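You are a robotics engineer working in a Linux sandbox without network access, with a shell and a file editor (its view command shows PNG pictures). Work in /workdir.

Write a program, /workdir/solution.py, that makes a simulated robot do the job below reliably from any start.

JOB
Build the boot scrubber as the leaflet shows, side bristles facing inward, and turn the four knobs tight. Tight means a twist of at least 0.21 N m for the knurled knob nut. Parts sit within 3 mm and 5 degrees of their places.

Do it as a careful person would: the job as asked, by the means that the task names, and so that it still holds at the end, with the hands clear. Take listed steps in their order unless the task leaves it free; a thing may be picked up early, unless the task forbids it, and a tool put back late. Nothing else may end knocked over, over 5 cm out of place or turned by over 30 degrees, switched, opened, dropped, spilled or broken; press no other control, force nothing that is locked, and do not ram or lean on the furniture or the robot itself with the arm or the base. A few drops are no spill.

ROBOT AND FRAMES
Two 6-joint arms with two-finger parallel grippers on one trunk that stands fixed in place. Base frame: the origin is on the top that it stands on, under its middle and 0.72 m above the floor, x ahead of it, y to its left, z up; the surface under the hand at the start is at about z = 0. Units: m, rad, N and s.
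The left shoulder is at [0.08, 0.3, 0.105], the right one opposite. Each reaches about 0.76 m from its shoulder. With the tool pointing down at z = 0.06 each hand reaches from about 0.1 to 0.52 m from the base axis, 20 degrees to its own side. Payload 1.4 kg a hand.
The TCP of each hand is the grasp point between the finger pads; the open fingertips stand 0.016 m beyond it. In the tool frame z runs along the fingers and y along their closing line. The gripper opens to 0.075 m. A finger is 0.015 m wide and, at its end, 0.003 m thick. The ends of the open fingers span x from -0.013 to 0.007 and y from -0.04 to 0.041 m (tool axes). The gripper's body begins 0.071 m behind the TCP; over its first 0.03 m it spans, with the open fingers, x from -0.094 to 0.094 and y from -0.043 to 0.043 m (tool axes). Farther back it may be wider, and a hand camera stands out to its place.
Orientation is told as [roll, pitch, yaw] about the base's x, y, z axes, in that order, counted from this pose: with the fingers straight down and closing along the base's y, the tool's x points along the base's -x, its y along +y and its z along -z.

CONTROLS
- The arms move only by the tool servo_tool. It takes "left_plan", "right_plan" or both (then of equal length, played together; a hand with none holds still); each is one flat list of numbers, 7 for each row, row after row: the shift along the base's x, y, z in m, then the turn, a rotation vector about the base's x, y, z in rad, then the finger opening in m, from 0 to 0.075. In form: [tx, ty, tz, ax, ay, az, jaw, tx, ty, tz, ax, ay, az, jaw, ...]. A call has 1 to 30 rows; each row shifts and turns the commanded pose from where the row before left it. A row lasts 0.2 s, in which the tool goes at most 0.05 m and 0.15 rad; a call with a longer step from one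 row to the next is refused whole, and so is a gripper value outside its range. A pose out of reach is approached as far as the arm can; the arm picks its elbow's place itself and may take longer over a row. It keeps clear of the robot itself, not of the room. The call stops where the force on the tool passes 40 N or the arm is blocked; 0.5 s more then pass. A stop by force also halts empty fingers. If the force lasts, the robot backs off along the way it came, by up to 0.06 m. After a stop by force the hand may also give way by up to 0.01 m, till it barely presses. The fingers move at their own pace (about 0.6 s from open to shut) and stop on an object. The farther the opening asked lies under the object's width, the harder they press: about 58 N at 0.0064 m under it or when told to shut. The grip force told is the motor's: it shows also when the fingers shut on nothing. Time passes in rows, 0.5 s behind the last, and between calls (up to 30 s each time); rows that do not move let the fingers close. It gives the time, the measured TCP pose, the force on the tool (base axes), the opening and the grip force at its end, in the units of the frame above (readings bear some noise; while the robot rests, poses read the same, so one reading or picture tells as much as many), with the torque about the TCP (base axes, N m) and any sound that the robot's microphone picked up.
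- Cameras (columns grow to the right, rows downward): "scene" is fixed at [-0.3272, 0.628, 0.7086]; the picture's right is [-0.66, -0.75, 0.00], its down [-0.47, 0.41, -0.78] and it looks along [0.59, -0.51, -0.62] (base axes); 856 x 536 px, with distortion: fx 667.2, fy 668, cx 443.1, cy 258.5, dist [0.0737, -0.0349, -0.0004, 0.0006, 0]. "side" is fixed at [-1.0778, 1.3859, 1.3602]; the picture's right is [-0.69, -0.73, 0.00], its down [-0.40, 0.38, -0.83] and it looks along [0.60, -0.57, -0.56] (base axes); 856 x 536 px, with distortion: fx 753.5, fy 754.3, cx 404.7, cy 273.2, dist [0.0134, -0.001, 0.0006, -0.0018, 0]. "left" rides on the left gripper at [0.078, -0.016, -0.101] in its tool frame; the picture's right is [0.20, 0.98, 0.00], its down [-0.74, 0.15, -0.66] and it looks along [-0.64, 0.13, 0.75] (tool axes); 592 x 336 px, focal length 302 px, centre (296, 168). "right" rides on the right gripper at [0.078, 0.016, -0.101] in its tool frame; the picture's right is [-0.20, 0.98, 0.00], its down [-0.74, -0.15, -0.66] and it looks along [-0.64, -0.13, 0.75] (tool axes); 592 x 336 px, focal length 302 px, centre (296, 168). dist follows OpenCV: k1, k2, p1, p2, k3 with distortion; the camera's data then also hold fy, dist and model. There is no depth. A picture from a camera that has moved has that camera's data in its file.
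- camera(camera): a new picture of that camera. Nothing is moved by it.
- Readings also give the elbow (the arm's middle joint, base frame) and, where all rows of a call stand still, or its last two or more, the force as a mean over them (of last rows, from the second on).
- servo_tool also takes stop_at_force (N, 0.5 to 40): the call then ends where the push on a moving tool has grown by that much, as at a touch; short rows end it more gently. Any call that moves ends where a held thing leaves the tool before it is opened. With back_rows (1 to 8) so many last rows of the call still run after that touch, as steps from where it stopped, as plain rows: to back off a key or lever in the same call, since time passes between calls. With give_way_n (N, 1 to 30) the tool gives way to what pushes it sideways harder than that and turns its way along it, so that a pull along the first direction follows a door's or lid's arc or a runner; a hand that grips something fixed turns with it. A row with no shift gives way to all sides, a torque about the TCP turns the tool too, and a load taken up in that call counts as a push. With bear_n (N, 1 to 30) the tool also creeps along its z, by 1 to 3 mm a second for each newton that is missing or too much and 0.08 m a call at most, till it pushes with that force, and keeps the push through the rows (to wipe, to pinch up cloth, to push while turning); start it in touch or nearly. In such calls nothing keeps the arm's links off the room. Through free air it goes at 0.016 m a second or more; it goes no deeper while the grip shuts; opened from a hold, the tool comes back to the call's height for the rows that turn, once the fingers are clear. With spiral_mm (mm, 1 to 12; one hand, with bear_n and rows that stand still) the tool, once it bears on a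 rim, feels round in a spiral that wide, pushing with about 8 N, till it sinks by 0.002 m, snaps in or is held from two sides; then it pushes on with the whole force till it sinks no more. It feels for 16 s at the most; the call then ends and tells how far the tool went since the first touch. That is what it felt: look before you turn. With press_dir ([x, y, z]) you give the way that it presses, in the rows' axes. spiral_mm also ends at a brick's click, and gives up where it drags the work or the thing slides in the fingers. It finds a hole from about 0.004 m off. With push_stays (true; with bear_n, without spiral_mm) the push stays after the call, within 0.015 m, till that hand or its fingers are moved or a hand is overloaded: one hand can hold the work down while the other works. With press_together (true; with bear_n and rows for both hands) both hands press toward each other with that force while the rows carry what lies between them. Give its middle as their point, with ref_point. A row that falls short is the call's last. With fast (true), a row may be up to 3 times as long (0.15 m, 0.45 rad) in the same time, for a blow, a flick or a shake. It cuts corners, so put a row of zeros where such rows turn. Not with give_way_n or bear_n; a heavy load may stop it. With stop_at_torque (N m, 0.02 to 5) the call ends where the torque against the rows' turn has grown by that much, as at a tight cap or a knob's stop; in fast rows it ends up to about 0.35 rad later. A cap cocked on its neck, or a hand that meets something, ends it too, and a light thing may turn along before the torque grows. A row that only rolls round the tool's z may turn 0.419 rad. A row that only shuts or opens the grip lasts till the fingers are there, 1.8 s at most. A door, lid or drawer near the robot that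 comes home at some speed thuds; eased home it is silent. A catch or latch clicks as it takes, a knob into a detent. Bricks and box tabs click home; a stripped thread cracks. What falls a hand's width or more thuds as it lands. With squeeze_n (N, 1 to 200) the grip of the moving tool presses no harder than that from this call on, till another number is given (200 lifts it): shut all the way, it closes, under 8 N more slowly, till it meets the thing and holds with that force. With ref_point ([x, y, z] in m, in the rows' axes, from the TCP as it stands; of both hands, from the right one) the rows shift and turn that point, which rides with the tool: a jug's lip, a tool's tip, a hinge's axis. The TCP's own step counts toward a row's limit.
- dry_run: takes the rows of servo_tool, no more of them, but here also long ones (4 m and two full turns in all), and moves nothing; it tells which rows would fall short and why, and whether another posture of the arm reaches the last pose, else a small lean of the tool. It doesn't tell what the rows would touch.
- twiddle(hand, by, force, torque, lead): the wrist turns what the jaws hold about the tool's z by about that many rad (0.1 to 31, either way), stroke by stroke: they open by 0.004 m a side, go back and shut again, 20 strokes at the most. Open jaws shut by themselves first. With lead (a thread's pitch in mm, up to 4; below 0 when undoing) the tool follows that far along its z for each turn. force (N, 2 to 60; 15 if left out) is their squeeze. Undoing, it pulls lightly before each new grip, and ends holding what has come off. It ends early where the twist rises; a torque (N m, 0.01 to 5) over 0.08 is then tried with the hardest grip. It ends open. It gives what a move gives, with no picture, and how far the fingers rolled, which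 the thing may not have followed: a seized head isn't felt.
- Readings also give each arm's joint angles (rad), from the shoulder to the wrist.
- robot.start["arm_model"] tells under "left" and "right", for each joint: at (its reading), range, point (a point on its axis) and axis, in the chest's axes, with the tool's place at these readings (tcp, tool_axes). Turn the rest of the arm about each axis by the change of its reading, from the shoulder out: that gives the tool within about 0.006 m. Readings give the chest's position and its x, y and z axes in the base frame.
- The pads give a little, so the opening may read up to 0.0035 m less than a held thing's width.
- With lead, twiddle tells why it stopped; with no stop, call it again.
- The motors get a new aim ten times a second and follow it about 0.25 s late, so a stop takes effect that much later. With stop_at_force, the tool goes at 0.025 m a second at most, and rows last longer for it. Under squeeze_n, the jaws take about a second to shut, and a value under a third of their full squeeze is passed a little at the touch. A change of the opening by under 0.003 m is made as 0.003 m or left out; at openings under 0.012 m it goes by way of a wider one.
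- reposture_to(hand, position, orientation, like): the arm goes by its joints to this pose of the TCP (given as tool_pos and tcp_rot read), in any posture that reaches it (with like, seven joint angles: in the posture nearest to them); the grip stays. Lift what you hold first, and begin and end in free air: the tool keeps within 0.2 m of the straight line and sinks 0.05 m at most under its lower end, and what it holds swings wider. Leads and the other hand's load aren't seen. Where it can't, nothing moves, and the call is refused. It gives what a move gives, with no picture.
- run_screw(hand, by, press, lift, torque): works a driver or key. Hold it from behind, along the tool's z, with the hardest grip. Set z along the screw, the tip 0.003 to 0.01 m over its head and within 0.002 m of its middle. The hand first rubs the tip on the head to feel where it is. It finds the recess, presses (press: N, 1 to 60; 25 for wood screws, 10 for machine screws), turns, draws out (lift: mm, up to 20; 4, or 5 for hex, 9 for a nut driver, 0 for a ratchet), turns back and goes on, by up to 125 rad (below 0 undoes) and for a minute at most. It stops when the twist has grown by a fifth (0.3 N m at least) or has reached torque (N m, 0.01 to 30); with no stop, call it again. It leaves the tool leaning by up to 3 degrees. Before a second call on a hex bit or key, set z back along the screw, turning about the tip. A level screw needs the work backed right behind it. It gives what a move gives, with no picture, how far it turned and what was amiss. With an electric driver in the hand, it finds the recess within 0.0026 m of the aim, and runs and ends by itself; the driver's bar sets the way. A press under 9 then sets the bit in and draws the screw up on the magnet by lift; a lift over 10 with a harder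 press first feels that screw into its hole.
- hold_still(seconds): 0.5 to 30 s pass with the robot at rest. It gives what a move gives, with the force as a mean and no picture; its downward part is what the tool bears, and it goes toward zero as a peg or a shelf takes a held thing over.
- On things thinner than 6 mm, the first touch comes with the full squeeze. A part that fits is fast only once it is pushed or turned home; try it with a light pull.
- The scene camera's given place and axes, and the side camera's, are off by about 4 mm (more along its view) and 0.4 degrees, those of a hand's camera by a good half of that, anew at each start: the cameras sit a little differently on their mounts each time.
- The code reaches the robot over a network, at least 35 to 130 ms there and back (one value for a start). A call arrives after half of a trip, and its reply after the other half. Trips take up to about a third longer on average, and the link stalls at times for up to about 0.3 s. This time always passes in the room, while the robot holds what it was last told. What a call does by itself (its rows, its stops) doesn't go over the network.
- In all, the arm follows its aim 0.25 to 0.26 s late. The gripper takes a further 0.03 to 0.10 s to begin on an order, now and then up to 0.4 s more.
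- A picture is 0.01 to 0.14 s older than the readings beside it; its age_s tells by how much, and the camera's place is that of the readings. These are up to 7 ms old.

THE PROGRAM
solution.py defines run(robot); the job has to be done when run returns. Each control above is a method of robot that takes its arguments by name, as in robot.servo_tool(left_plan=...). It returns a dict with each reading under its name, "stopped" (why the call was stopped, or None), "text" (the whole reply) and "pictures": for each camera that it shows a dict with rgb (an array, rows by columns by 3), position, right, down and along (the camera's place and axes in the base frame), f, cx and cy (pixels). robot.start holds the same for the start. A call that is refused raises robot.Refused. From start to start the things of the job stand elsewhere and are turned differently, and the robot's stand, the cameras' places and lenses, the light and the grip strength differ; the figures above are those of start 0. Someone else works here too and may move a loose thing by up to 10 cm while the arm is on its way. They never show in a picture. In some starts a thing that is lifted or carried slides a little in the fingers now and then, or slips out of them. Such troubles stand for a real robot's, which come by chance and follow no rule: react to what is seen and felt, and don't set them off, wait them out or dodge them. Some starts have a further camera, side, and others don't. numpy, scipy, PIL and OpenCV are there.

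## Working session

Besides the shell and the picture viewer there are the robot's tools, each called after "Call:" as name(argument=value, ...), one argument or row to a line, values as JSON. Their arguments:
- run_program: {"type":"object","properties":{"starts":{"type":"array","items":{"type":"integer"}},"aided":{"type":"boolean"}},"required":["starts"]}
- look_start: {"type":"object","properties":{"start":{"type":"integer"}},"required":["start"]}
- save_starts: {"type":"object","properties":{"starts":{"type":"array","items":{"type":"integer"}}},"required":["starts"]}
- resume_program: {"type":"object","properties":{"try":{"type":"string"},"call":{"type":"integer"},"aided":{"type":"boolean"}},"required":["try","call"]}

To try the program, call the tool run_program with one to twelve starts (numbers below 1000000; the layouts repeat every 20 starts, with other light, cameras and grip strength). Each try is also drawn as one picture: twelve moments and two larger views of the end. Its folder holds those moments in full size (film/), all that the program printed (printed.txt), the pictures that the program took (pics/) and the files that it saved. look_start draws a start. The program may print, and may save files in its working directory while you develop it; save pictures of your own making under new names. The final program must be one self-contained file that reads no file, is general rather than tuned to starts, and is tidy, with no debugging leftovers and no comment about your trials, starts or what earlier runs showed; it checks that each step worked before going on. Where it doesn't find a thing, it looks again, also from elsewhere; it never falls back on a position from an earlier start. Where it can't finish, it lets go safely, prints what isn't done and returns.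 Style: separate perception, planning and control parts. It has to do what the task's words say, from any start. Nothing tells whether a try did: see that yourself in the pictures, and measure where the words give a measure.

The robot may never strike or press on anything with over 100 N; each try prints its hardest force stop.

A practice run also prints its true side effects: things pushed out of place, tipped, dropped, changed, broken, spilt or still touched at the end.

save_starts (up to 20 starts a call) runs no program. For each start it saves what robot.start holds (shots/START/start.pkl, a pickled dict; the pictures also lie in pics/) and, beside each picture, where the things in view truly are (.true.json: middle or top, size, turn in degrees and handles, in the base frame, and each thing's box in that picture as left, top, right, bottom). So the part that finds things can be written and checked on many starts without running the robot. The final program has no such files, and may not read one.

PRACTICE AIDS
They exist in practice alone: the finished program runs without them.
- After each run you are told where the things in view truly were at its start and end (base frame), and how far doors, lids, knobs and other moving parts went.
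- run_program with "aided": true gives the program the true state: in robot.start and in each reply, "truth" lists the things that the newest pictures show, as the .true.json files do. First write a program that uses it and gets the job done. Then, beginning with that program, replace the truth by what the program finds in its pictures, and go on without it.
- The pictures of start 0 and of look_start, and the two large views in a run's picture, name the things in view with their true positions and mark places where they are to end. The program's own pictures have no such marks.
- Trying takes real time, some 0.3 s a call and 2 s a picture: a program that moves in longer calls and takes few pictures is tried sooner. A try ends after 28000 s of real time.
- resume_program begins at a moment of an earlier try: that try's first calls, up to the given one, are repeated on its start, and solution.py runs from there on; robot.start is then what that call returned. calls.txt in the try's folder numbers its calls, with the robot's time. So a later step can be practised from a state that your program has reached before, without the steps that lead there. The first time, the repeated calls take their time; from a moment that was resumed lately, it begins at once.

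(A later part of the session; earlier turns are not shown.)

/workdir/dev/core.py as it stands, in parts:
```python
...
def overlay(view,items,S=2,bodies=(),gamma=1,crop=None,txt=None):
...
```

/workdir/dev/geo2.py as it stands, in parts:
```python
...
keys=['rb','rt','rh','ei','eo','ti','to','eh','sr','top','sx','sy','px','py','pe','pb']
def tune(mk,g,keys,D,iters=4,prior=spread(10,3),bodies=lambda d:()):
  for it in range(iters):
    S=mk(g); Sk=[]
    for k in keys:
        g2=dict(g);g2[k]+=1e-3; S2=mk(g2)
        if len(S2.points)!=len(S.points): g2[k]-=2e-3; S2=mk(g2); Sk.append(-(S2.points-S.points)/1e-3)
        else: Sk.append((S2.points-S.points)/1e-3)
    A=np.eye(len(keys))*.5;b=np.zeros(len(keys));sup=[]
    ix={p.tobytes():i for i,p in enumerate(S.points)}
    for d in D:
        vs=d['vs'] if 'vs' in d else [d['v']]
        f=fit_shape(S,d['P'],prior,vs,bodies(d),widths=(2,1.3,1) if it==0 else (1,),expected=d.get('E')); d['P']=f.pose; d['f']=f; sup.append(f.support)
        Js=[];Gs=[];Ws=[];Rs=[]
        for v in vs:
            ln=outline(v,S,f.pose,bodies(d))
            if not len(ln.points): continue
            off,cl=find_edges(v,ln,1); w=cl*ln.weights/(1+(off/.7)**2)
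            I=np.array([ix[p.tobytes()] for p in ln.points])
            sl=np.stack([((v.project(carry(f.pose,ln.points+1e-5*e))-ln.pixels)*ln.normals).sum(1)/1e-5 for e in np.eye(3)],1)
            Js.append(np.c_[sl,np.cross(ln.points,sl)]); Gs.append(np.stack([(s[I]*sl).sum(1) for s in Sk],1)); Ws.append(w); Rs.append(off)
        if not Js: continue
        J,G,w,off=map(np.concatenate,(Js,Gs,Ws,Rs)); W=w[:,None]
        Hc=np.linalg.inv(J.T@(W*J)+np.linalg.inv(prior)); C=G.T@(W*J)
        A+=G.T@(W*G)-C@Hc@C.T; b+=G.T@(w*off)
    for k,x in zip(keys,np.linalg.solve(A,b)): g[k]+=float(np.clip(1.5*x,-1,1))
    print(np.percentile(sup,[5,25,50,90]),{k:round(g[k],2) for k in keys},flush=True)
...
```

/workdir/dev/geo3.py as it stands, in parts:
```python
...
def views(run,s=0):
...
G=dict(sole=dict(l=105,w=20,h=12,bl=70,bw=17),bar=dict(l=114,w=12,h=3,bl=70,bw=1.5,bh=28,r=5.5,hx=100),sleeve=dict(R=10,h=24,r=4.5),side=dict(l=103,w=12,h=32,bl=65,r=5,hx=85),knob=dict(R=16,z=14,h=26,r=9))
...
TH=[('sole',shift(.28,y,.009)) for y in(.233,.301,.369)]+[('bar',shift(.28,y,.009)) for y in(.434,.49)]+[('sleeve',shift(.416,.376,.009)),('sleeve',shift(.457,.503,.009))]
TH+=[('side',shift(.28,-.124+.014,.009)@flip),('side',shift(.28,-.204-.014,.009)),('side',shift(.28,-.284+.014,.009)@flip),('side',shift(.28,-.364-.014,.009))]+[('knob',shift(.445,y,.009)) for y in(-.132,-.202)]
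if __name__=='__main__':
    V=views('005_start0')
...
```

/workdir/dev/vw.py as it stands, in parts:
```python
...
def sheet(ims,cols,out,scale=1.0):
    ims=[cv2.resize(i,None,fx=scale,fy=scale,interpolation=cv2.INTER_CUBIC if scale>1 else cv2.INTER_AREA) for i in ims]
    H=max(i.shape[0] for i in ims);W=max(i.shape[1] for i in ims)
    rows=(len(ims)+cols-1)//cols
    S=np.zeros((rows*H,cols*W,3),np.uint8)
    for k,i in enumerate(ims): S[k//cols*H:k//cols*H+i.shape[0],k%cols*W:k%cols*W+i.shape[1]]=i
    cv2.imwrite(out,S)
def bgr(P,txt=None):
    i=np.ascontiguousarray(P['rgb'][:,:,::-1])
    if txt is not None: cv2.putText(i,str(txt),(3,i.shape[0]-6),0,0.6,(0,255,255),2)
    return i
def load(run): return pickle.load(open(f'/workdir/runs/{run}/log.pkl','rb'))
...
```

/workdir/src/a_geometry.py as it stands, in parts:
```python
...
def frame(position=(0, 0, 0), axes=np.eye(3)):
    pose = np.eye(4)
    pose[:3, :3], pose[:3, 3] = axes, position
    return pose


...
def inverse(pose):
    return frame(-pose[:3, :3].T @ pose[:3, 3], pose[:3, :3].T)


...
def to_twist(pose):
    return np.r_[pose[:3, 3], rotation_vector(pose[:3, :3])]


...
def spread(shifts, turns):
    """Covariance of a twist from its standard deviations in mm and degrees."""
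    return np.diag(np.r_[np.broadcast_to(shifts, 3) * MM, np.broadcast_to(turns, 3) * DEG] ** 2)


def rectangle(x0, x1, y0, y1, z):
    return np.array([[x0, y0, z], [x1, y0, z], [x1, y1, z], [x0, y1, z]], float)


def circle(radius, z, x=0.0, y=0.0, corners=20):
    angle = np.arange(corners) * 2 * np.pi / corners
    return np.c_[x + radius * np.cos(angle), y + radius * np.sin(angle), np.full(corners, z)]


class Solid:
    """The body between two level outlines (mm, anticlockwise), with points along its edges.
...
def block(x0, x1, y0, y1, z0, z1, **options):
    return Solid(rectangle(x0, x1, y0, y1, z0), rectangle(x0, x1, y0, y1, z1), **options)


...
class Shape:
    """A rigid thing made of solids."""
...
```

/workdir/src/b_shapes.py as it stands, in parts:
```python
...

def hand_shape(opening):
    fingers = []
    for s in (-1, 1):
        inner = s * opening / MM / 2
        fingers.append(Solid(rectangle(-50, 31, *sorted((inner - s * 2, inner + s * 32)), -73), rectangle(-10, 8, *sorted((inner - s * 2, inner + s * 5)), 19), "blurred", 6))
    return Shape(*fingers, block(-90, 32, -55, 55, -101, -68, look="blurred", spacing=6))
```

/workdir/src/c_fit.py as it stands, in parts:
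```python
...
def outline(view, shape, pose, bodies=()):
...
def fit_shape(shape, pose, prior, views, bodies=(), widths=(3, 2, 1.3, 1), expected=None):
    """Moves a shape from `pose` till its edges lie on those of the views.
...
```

View /workdir/v/a.png

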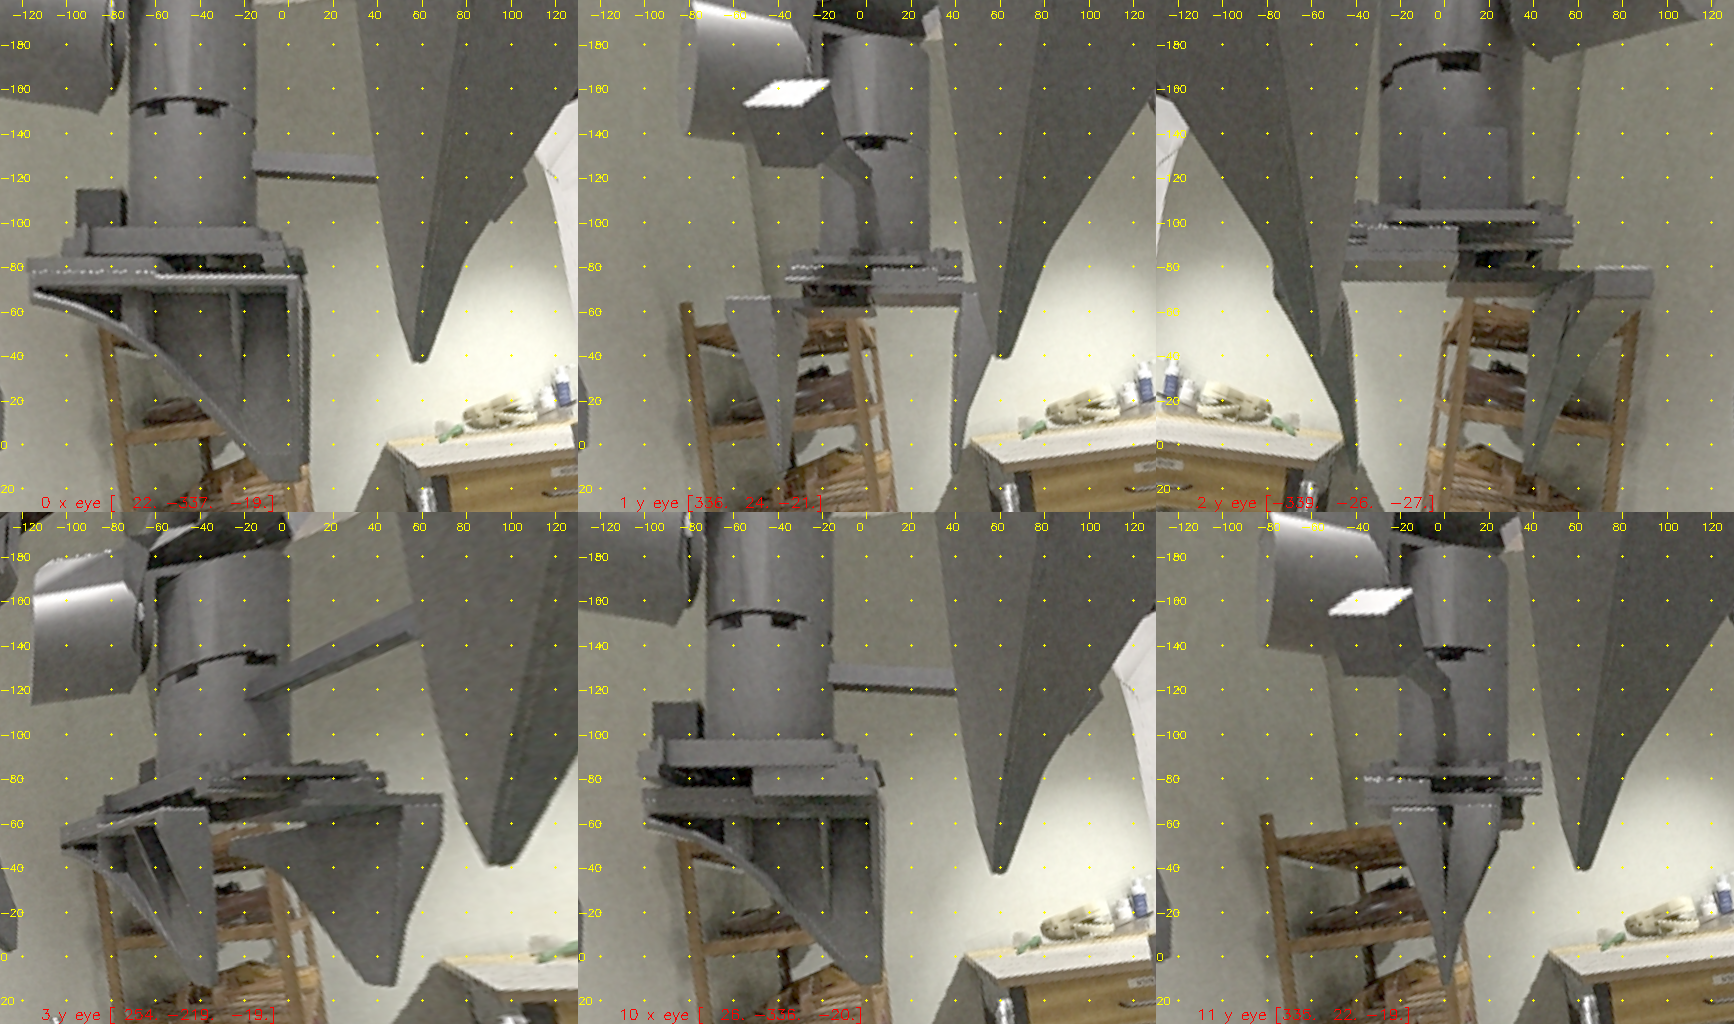

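```bash
cd /workdir; python - <<'E'
s=open('src/b_shapes.py').read()
a=s.index('def hand_shape')
s=s[:a]+'''def hand_shape(opening):
    fingers = []
    for s in (-1, 1):
        inner = s * opening / MM / 2
        thick, thin = sorted((inner, inner + s * 24)), sorted((inner, inner + s * 3))
        fingers += [Solid(rectangle(-72, 7, *thick, -70), rectangle(-7, 7, *thin, 16), "dark", 5),
                    Solid(rectangle(-94, 7, *thick, -72), rectangle(-70, 6, *sorted((inner, inner + s * 20)), -52), "dark", 6)]
    return Shape(*fingers, block(-94, 7, -42, 42, -98, -71, look="dark", spacing=6))


'''
open('src/b_shapes.py','w').write(s)
E
cd dev; cat > t5.py <<'E'
from geo3 import *
V=views('006_start0'); W=views('005_start0')
ims=[]
for v in (V[4],V[9],V[14],W[28]):
    v.riders=[]
    ims.append(overlay(v,[(hand_shape(v.l['r'][v.l['cam']+'_opening']),v.tool)],1.5,gamma=.6))
sheet(ims,2,'../v/a.png')
E
python t5.py
```

```text
(no output)
```

View /workdir/v/a.png

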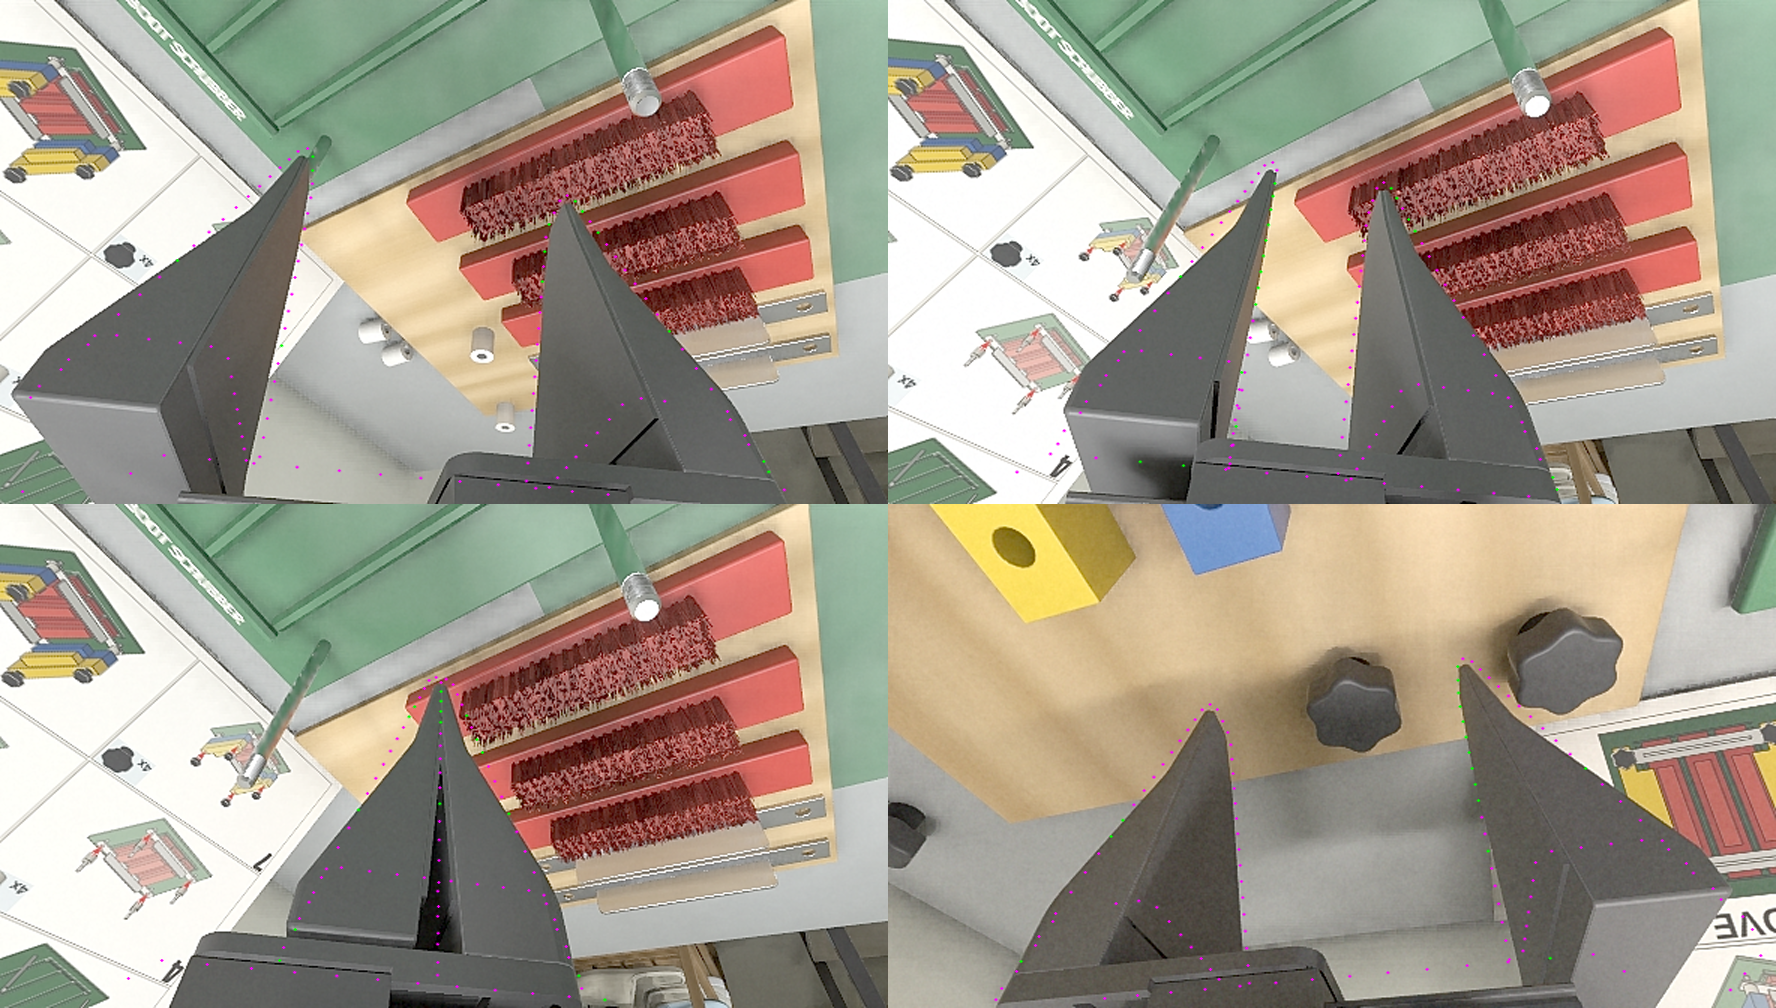

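```bash
cd /workdir; sed -i 's/inner + s \* 24)), sorted((inner, inner + s \* 3))/inner + s * 25)), sorted((inner, inner + s * 3))/; s/block(-94, 7, -42, 42, -98, -71/block(-94, 9, -42, 42, -98, -69/; s/inner + s \* 20)), -52/inner + s * 22)), -52/' src/b_shapes.py; cd dev; cat > geo4.py <<'E'
from geo3 import *
src=open('geo2.py').read(); exec(src[src.index('def tune'):src.index("if __name__")])
V=views('005_start0')[12:29]+[views('006_start0')[i] for i in(4,9,14)]
TH.pop(1)
G['bar']['r']=5;G['side']['r']=4.6;G['sleeve']['r']=4.3
items=[(globals()[k](G[k]),P) for k,P in TH]
KEYS=dict(sole=['l','w','h'],bar=['l','w','h','bl','bw','bh','r','hx'],sleeve=['R','h','r'],side=['l','w','h','r','hx'],knob=['R','z','h','r'])
out=[]
for kind in KEYS:
    D=[]
    for j,(k,P) in enumerate(TH):
        if k!=kind: continue
        for i,v in enumerate(V):
            others=[b for m,b in enumerate(items) if m!=j]
            if np.linalg.norm(v.eye-P[:3,3])>.3: continue
            f=fit_shape(items[j][0],P,spread(2,.5),[v],others,widths=(4,3,2,1.3,1))
            if f.amount>20 and f.support>.4: D.append(dict(v=v,P=f.pose,E=P,o=others,i=i,j=j))
    print(kind,len(D)); tune(globals()[kind],G[kind],KEYS[kind],D,5,spread(2,.5),lambda d:d['o'])
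    print(' mean miss',np.mean([to_twist(d['P']@inverse(d['E'])@frame(d['E'][:3,3]))[:3]-d['E'][:3,3] for d in D],0)/MM,np.std([d['P'][:3,3]-d['E'][:3,3] for d in D],0)/MM)
    out.append(D)
pickle.dump(G,open('G.pkl','wb'))
ims=[]
for kind,D in zip(KEYS,out):
    D=sorted(D,key=lambda d:-d['f'].amount)[:2]
    for d in D:
        S=globals()[kind](G[kind]); ln=outline(d['v'],S,d['P'],d['o']); c=ln.pixels[np.argmin(ln.pixels[:,1])] if kind in('sole','bar','side') else ln.pixels.mean(0)-[0,45]
        x=np.clip(c[0]-60,0,472);y=np.clip(c[1]-5,0,236)
        ims.append(overlay(d['v'],[(S,d['P'])],3,d['o'],crop=(x,y,x+120,y+100),txt=round(d['f'].support,2),gamma=.7))
sheet(ims,5,'../v/a.png')
E
python geo4.py
```

```text
sole 13
[0.536 0.712 0.735 0.869] {'l': 104.98, 'w': 19.5, 'h': 13.0}
[0.619 0.675 0.75  0.818] {'l': 105.98, 'w': 20.5, 'h': 14.0}
[0.715 0.748 0.795 0.875] {'l': 104.98, 'w': 19.5, 'h': 15.0}
[0.539 0.606 0.661 0.756] {'l': 105.98, 'w': 20.5, 'h': 15.92}
[0.637 0.682 0.806 0.898] {'l': 104.98, 'w': 19.5, 'h': 15.24}
 mean miss [-0.662  1.195 -1.574] [0.921 1.961 1.566]
bar 14
[0.755 0.787 0.813 0.897] {'l': 114.58, 'w': 11.88, 'h': 3.62, 'bl': 71.0, 'bw': 1.52, 'bh': 28.12, 'r': 5.0, 'hx': 100.62}
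[0.763 0.778 0.8   0.874] {'l': 113.58, 'w': 11.51, 'h': 2.86, 'bl': 70.0, 'bw': 1.49, 'bh': 27.12, 'r': 4.78, 'hx': 99.62}
[0.622 0.702 0.732 0.814] {'l': 114.58, 'w': 12.42, 'h': 3.86, 'bl': 71.0, 'bw': 1.68, 'bh': 28.12, 'r': 5.28, 'hx': 100.62}
[0.602 0.699 0.772 0.867] {'l': 113.58, 'w': 11.42, 'h': 3.12, 'bl': 70.0, 'bw': 1.44, 'bh': 27.12, 'r': 4.6, 'hx': 99.62}
[0.612 0.722 0.752 0.805] {'l': 114.58, 'w': 12.42, 'h': 3.72, 'bl': 71.0, 'bw': 1.63, 'bh': 28.12, 'r': 5.22, 'hx': 100.62}
 mean miss [-2.002  0.589  1.666] [1.162 0.822 1.088]
sleeve 6
[0.902 0.907 0.916 0.941] {'R': 10.2, 'h': 24.23, 'r': 4.53}
[0.91  0.917 0.931 0.955] {'R': 10.1, 'h': 24.08, 'r': 4.43}
[0.915 0.92  0.932 0.954] {'R': 10.14, 'h': 24.14, 'r': 4.47}
[0.915 0.921 0.936 0.955] {'R': 10.13, 'h': 24.1, 'r': 4.45}
[0.915 0.92  0.935 0.956] {'R': 10.13, 'h': 24.16, 'r': 4.46}
 mean miss [-0.865  1.02   0.543] [0.47  0.928 0.448]
side 16
[0.842 0.876 0.968 0.992] {'l': 103.27, 'w': 12.01, 'h': 32.22, 'r': 4.98, 'hx': 85.39}
[0.866 0.938 0.969 0.985] {'l': 102.27, 'w': 11.91, 'h': 31.91, 'r': 4.82, 'hx': 84.39}
[0.829 0.871 0.958 0.987] {'l': 103.27, 'w': 12.51, 'h': 32.91, 'r': 5.1, 'hx': 85.39}
[0.556 0.683 0.787 0.888] {'l': 102.27, 'w': 11.51, 'h': 31.91, 'r': 4.57, 'hx': 84.39}
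[0.52  0.748 0.863 0.942] {'l': 103.27, 'w': 12.51, 'h': 32.91, 'r': 5.26, 'hx': 85.39}
 mean miss [-0.109 -0.779  3.094] [0.983 0.948 1.228]
knob 3
[0.497 0.508 0.522 0.596] {'R': 16.29, 'z': 13.84, 'h': 25.67, 'r': 8.6}
[0.544 0.55  0.558 0.618] {'R': 16.34, 'z': 13.64, 'h': 25.61, 'r': 8.48}
[0.547 0.561 0.577 0.642] {'R': 16.36, 'z': 13.57, 'h': 25.64, 'r': 8.43}
[0.543 0.56  0.582 0.641] {'R': 16.37, 'z': 13.6, 'h': 25.68, 'r': 8.41}
[0.544 0.564 0.59  0.642] {'R': 16.37, 'z': 13.57, 'h': 25.66, 'r': 8.42}
 mean miss [ 0.978 -1.28   0.798] [0.259 0.393 0.505]
```

View /workdir/v/a.png

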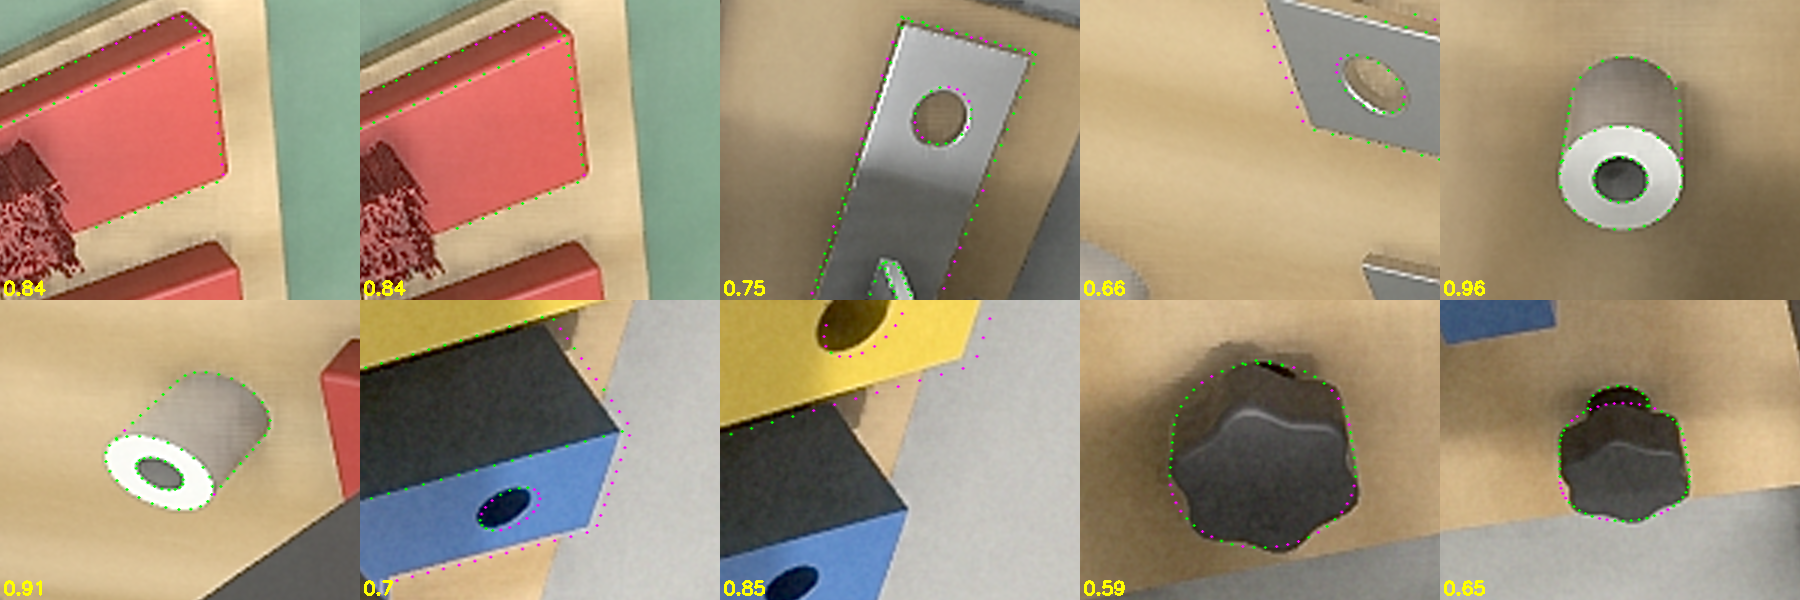

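```bash
cd /workdir/dev; sed -i 's/np.clip(1.5\*x,-1,1)/np.clip(0.6*x,-.3,.3)/' geo2.py; sed -i "s/^G\['bar'\]\['r'\]=5.*/G['bar']['r']=5;G['side']['r']=4.9;G['sleeve']['r']=4.5;G['sole']['h']=15/; s/KEYS=dict(sole=\['l','w','h'\],bar=\['l','w','h','bl','bw','bh','r','hx'\]/KEYS=dict(sole=['w','h'],bar=['w','h','bl','bw','bh','r','hx']/; s/side=\['l','w','h','r','hx'\]/side=['w','h','r','hx']/; s/D,5,spread/D,8,spread/" geo4.py; python geo4.py | awk 'NR%10==1 || NR%10>=8 || NR%10==0'
```

```text
sole 14
[0.806 0.889 0.954 0.972] {'w': 19.7, 'h': 14.74}
[0.801 0.889 0.954 0.972] {'w': 19.7, 'h': 14.74}
 mean miss [-0.998  1.042  0.503] [0.652 0.648 0.666]
bar 14
[0.762 0.787 0.841 0.94 ] {'w': 11.88, 'h': 3.47, 'bl': 71.56, 'bw': 1.53, 'bh': 27.98, 'r': 4.99, 'hx': 100.09}
[0.763 0.787 0.84  0.941] {'w': 11.88, 'h': 3.48, 'bl': 71.61, 'bw': 1.53, 'bh': 27.98, 'r': 5.0, 'hx': 100.08}
 mean miss [-1.355  0.695  0.628] [1.058 0.51  1.165]
sleeve 6
[0.916 0.921 0.935 0.956] {'R': 10.13, 'h': 24.13, 'r': 4.46}
[0.916 0.921 0.935 0.956] {'R': 10.13, 'h': 24.14, 'r': 4.46}
 mean miss [-0.824  1.042  0.474] [0.474 0.949 0.458]
side 16
[0.868 0.94  0.976 0.992] {'w': 11.99, 'h': 32.12, 'r': 4.89, 'hx': 85.1}
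[0.87  0.941 0.975 0.991] {'w': 11.99, 'h': 32.1, 'r': 4.89, 'hx': 85.1}
 mean miss [ 0.435 -1.331  0.888] [0.755 0.991 0.768]
knob 3
[0.547 0.56  0.575 0.642] {'R': 16.36, 'z': 13.59, 'h': 25.63, 'r': 8.49}
[0.548 0.569 0.594 0.644] {'R': 16.38, 'z': 13.54, 'h': 25.61, 'r': 8.49}
 mean miss [ 1.01  -1.289  0.818] [0.261 0.389 0.51 ]
```

```bash
cd /workdir; df -h . | tail -1; ls runs/006_start0 runs/006_start0/pics | head -30; head -20 runs/006_start0/calls.txt | cut -c1-200; cd dev; python - <<'E'
from core import *
import glob
L=load('006_start0')['log']
f=sorted(glob.glob('../runs/006_start0/pics/*right.png'))
print(f[:3],[np.abs(cv2.imread(x)[:,:,::-1].astype(int)-L[0]['pic']['rgb']).mean() for x in f[:3]])
# pole overlay
import pickle
ims=[]
for s,cam in((0,'scene'),(3,'scene'),(7,'scene'),(0,'side')):
    P=pickle.load(open(f'../shots/{s}/start.pkl','rb'))['pictures'][cam]
    im=bgr(P); R=np.array([P['right'],P['down'],P['along']]); K=np.array([[P['f'],0,P['cx']],[0,P.get('fy',P['f']),P['cy']],[0,0,1]])
    def pr(X): return cv2.projectPoints(np.array((X-P['position'])@R.T),np.zeros(3),np.zeros(3),K,np.array(P.get('dist',[0]*5),float))[0][:,0]
    def dots(X,c):
        for u in pr(X):
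            if abs(u).max()<2000: cv2.circle(im,tuple(u.round().astype(int)),1,c,-1)
    dots(circle(.05,0),(0,0,255)); dots(circle(.05,.03),(0,0,255))
    t=np.linspace(0,.6,25)[:,None]
    dots([0,0,.06]+t*[-.5,0,.866],(0,255,255)); 
    for x in(.6,.65,.7): dots(np.c_[np.full(50,x),np.linspace(-.7,.7,50),np.zeros(50)],(255,0,255))
    for y in(-.6,-.65,.6,.65): dots(np.c_[np.linspace(-.1,.7,40),np.full(40,y),np.zeros(40)],(255,255,0))
    dots(np.c_[np.full(50,-.1),np.linspace(-.7,.7,50),np.zeros(50)],(255,0,255))
    for y in(-.13,.25): dots([.485,y,0]+np.linspace(0,.3,13)[:,None]*[.34,0,.94],(0,0,255))
    ims.append(im)
print({k:v for k,v in P.items() if k!='rgb'})
sheet(ims,2,'../v/a.png')
E
```

```text
/dev/vda        252G  1.9G   80G   3% /
runs/006_start0:
calls.txt
film
film.png
log.pkl
pics
printed.txt
solution.py

runs/006_start0/pics:
000_left.json
000_left.png
000_right.json
000_right.png
000_scene.json
000_scene.png
000_side.json
000_side.png
006_right.json
006_right.png
008_right.json
008_right.png
012_right.json
012_right.png
014_right.json
014_right.png
015_left.json
015_left.png
018_right.json
018_right.png
1 1.4 s servo_tool
2 2.8 s servo_tool
3 6.1 s servo_tool
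4 7.7 s servo_tool
5 7.7 s camera
6 11.1 s servo_tool
7 11.1 s camera
8 16.8 s servo_tool
9 16.8 s camera
10 21.2 s servo_tool
11 21.2 s camera
12 21.3 s camera
13 23.3 s servo_tool
14 23.3 s camera
15 26.5 s servo_tool
16 26.5 s camera
17 32.1 s servo_tool
18 32.1 s camera
19 36.5 s servo_tool
20 36.6 s camera
['../runs/006_start0/pics/000_right.png', '../runs/006_start0/pics/006_right.png', '../runs/006_start0/pics/008_right.png'] [np.float64(64.81409534534535), np.float64(0.0), np.float64(14.01579592985843)]
{'position': array([-1.078,  1.386,  1.36 ]), 'right': array([-0.688, -0.726,  0.   ]), 'down': array([-0.405,  0.383, -0.83 ]), 'along': array([ 0.603, -0.571, -0.557]), 'f': 753.5, 'cx': 404.7, 'cy': 273.2, 'fy': 754.3, 'dist': array([ 0.013, -0.001,  0.001, -0.002,  0.   ]), 'model': 'radial', 'age_s': 0.101}
```

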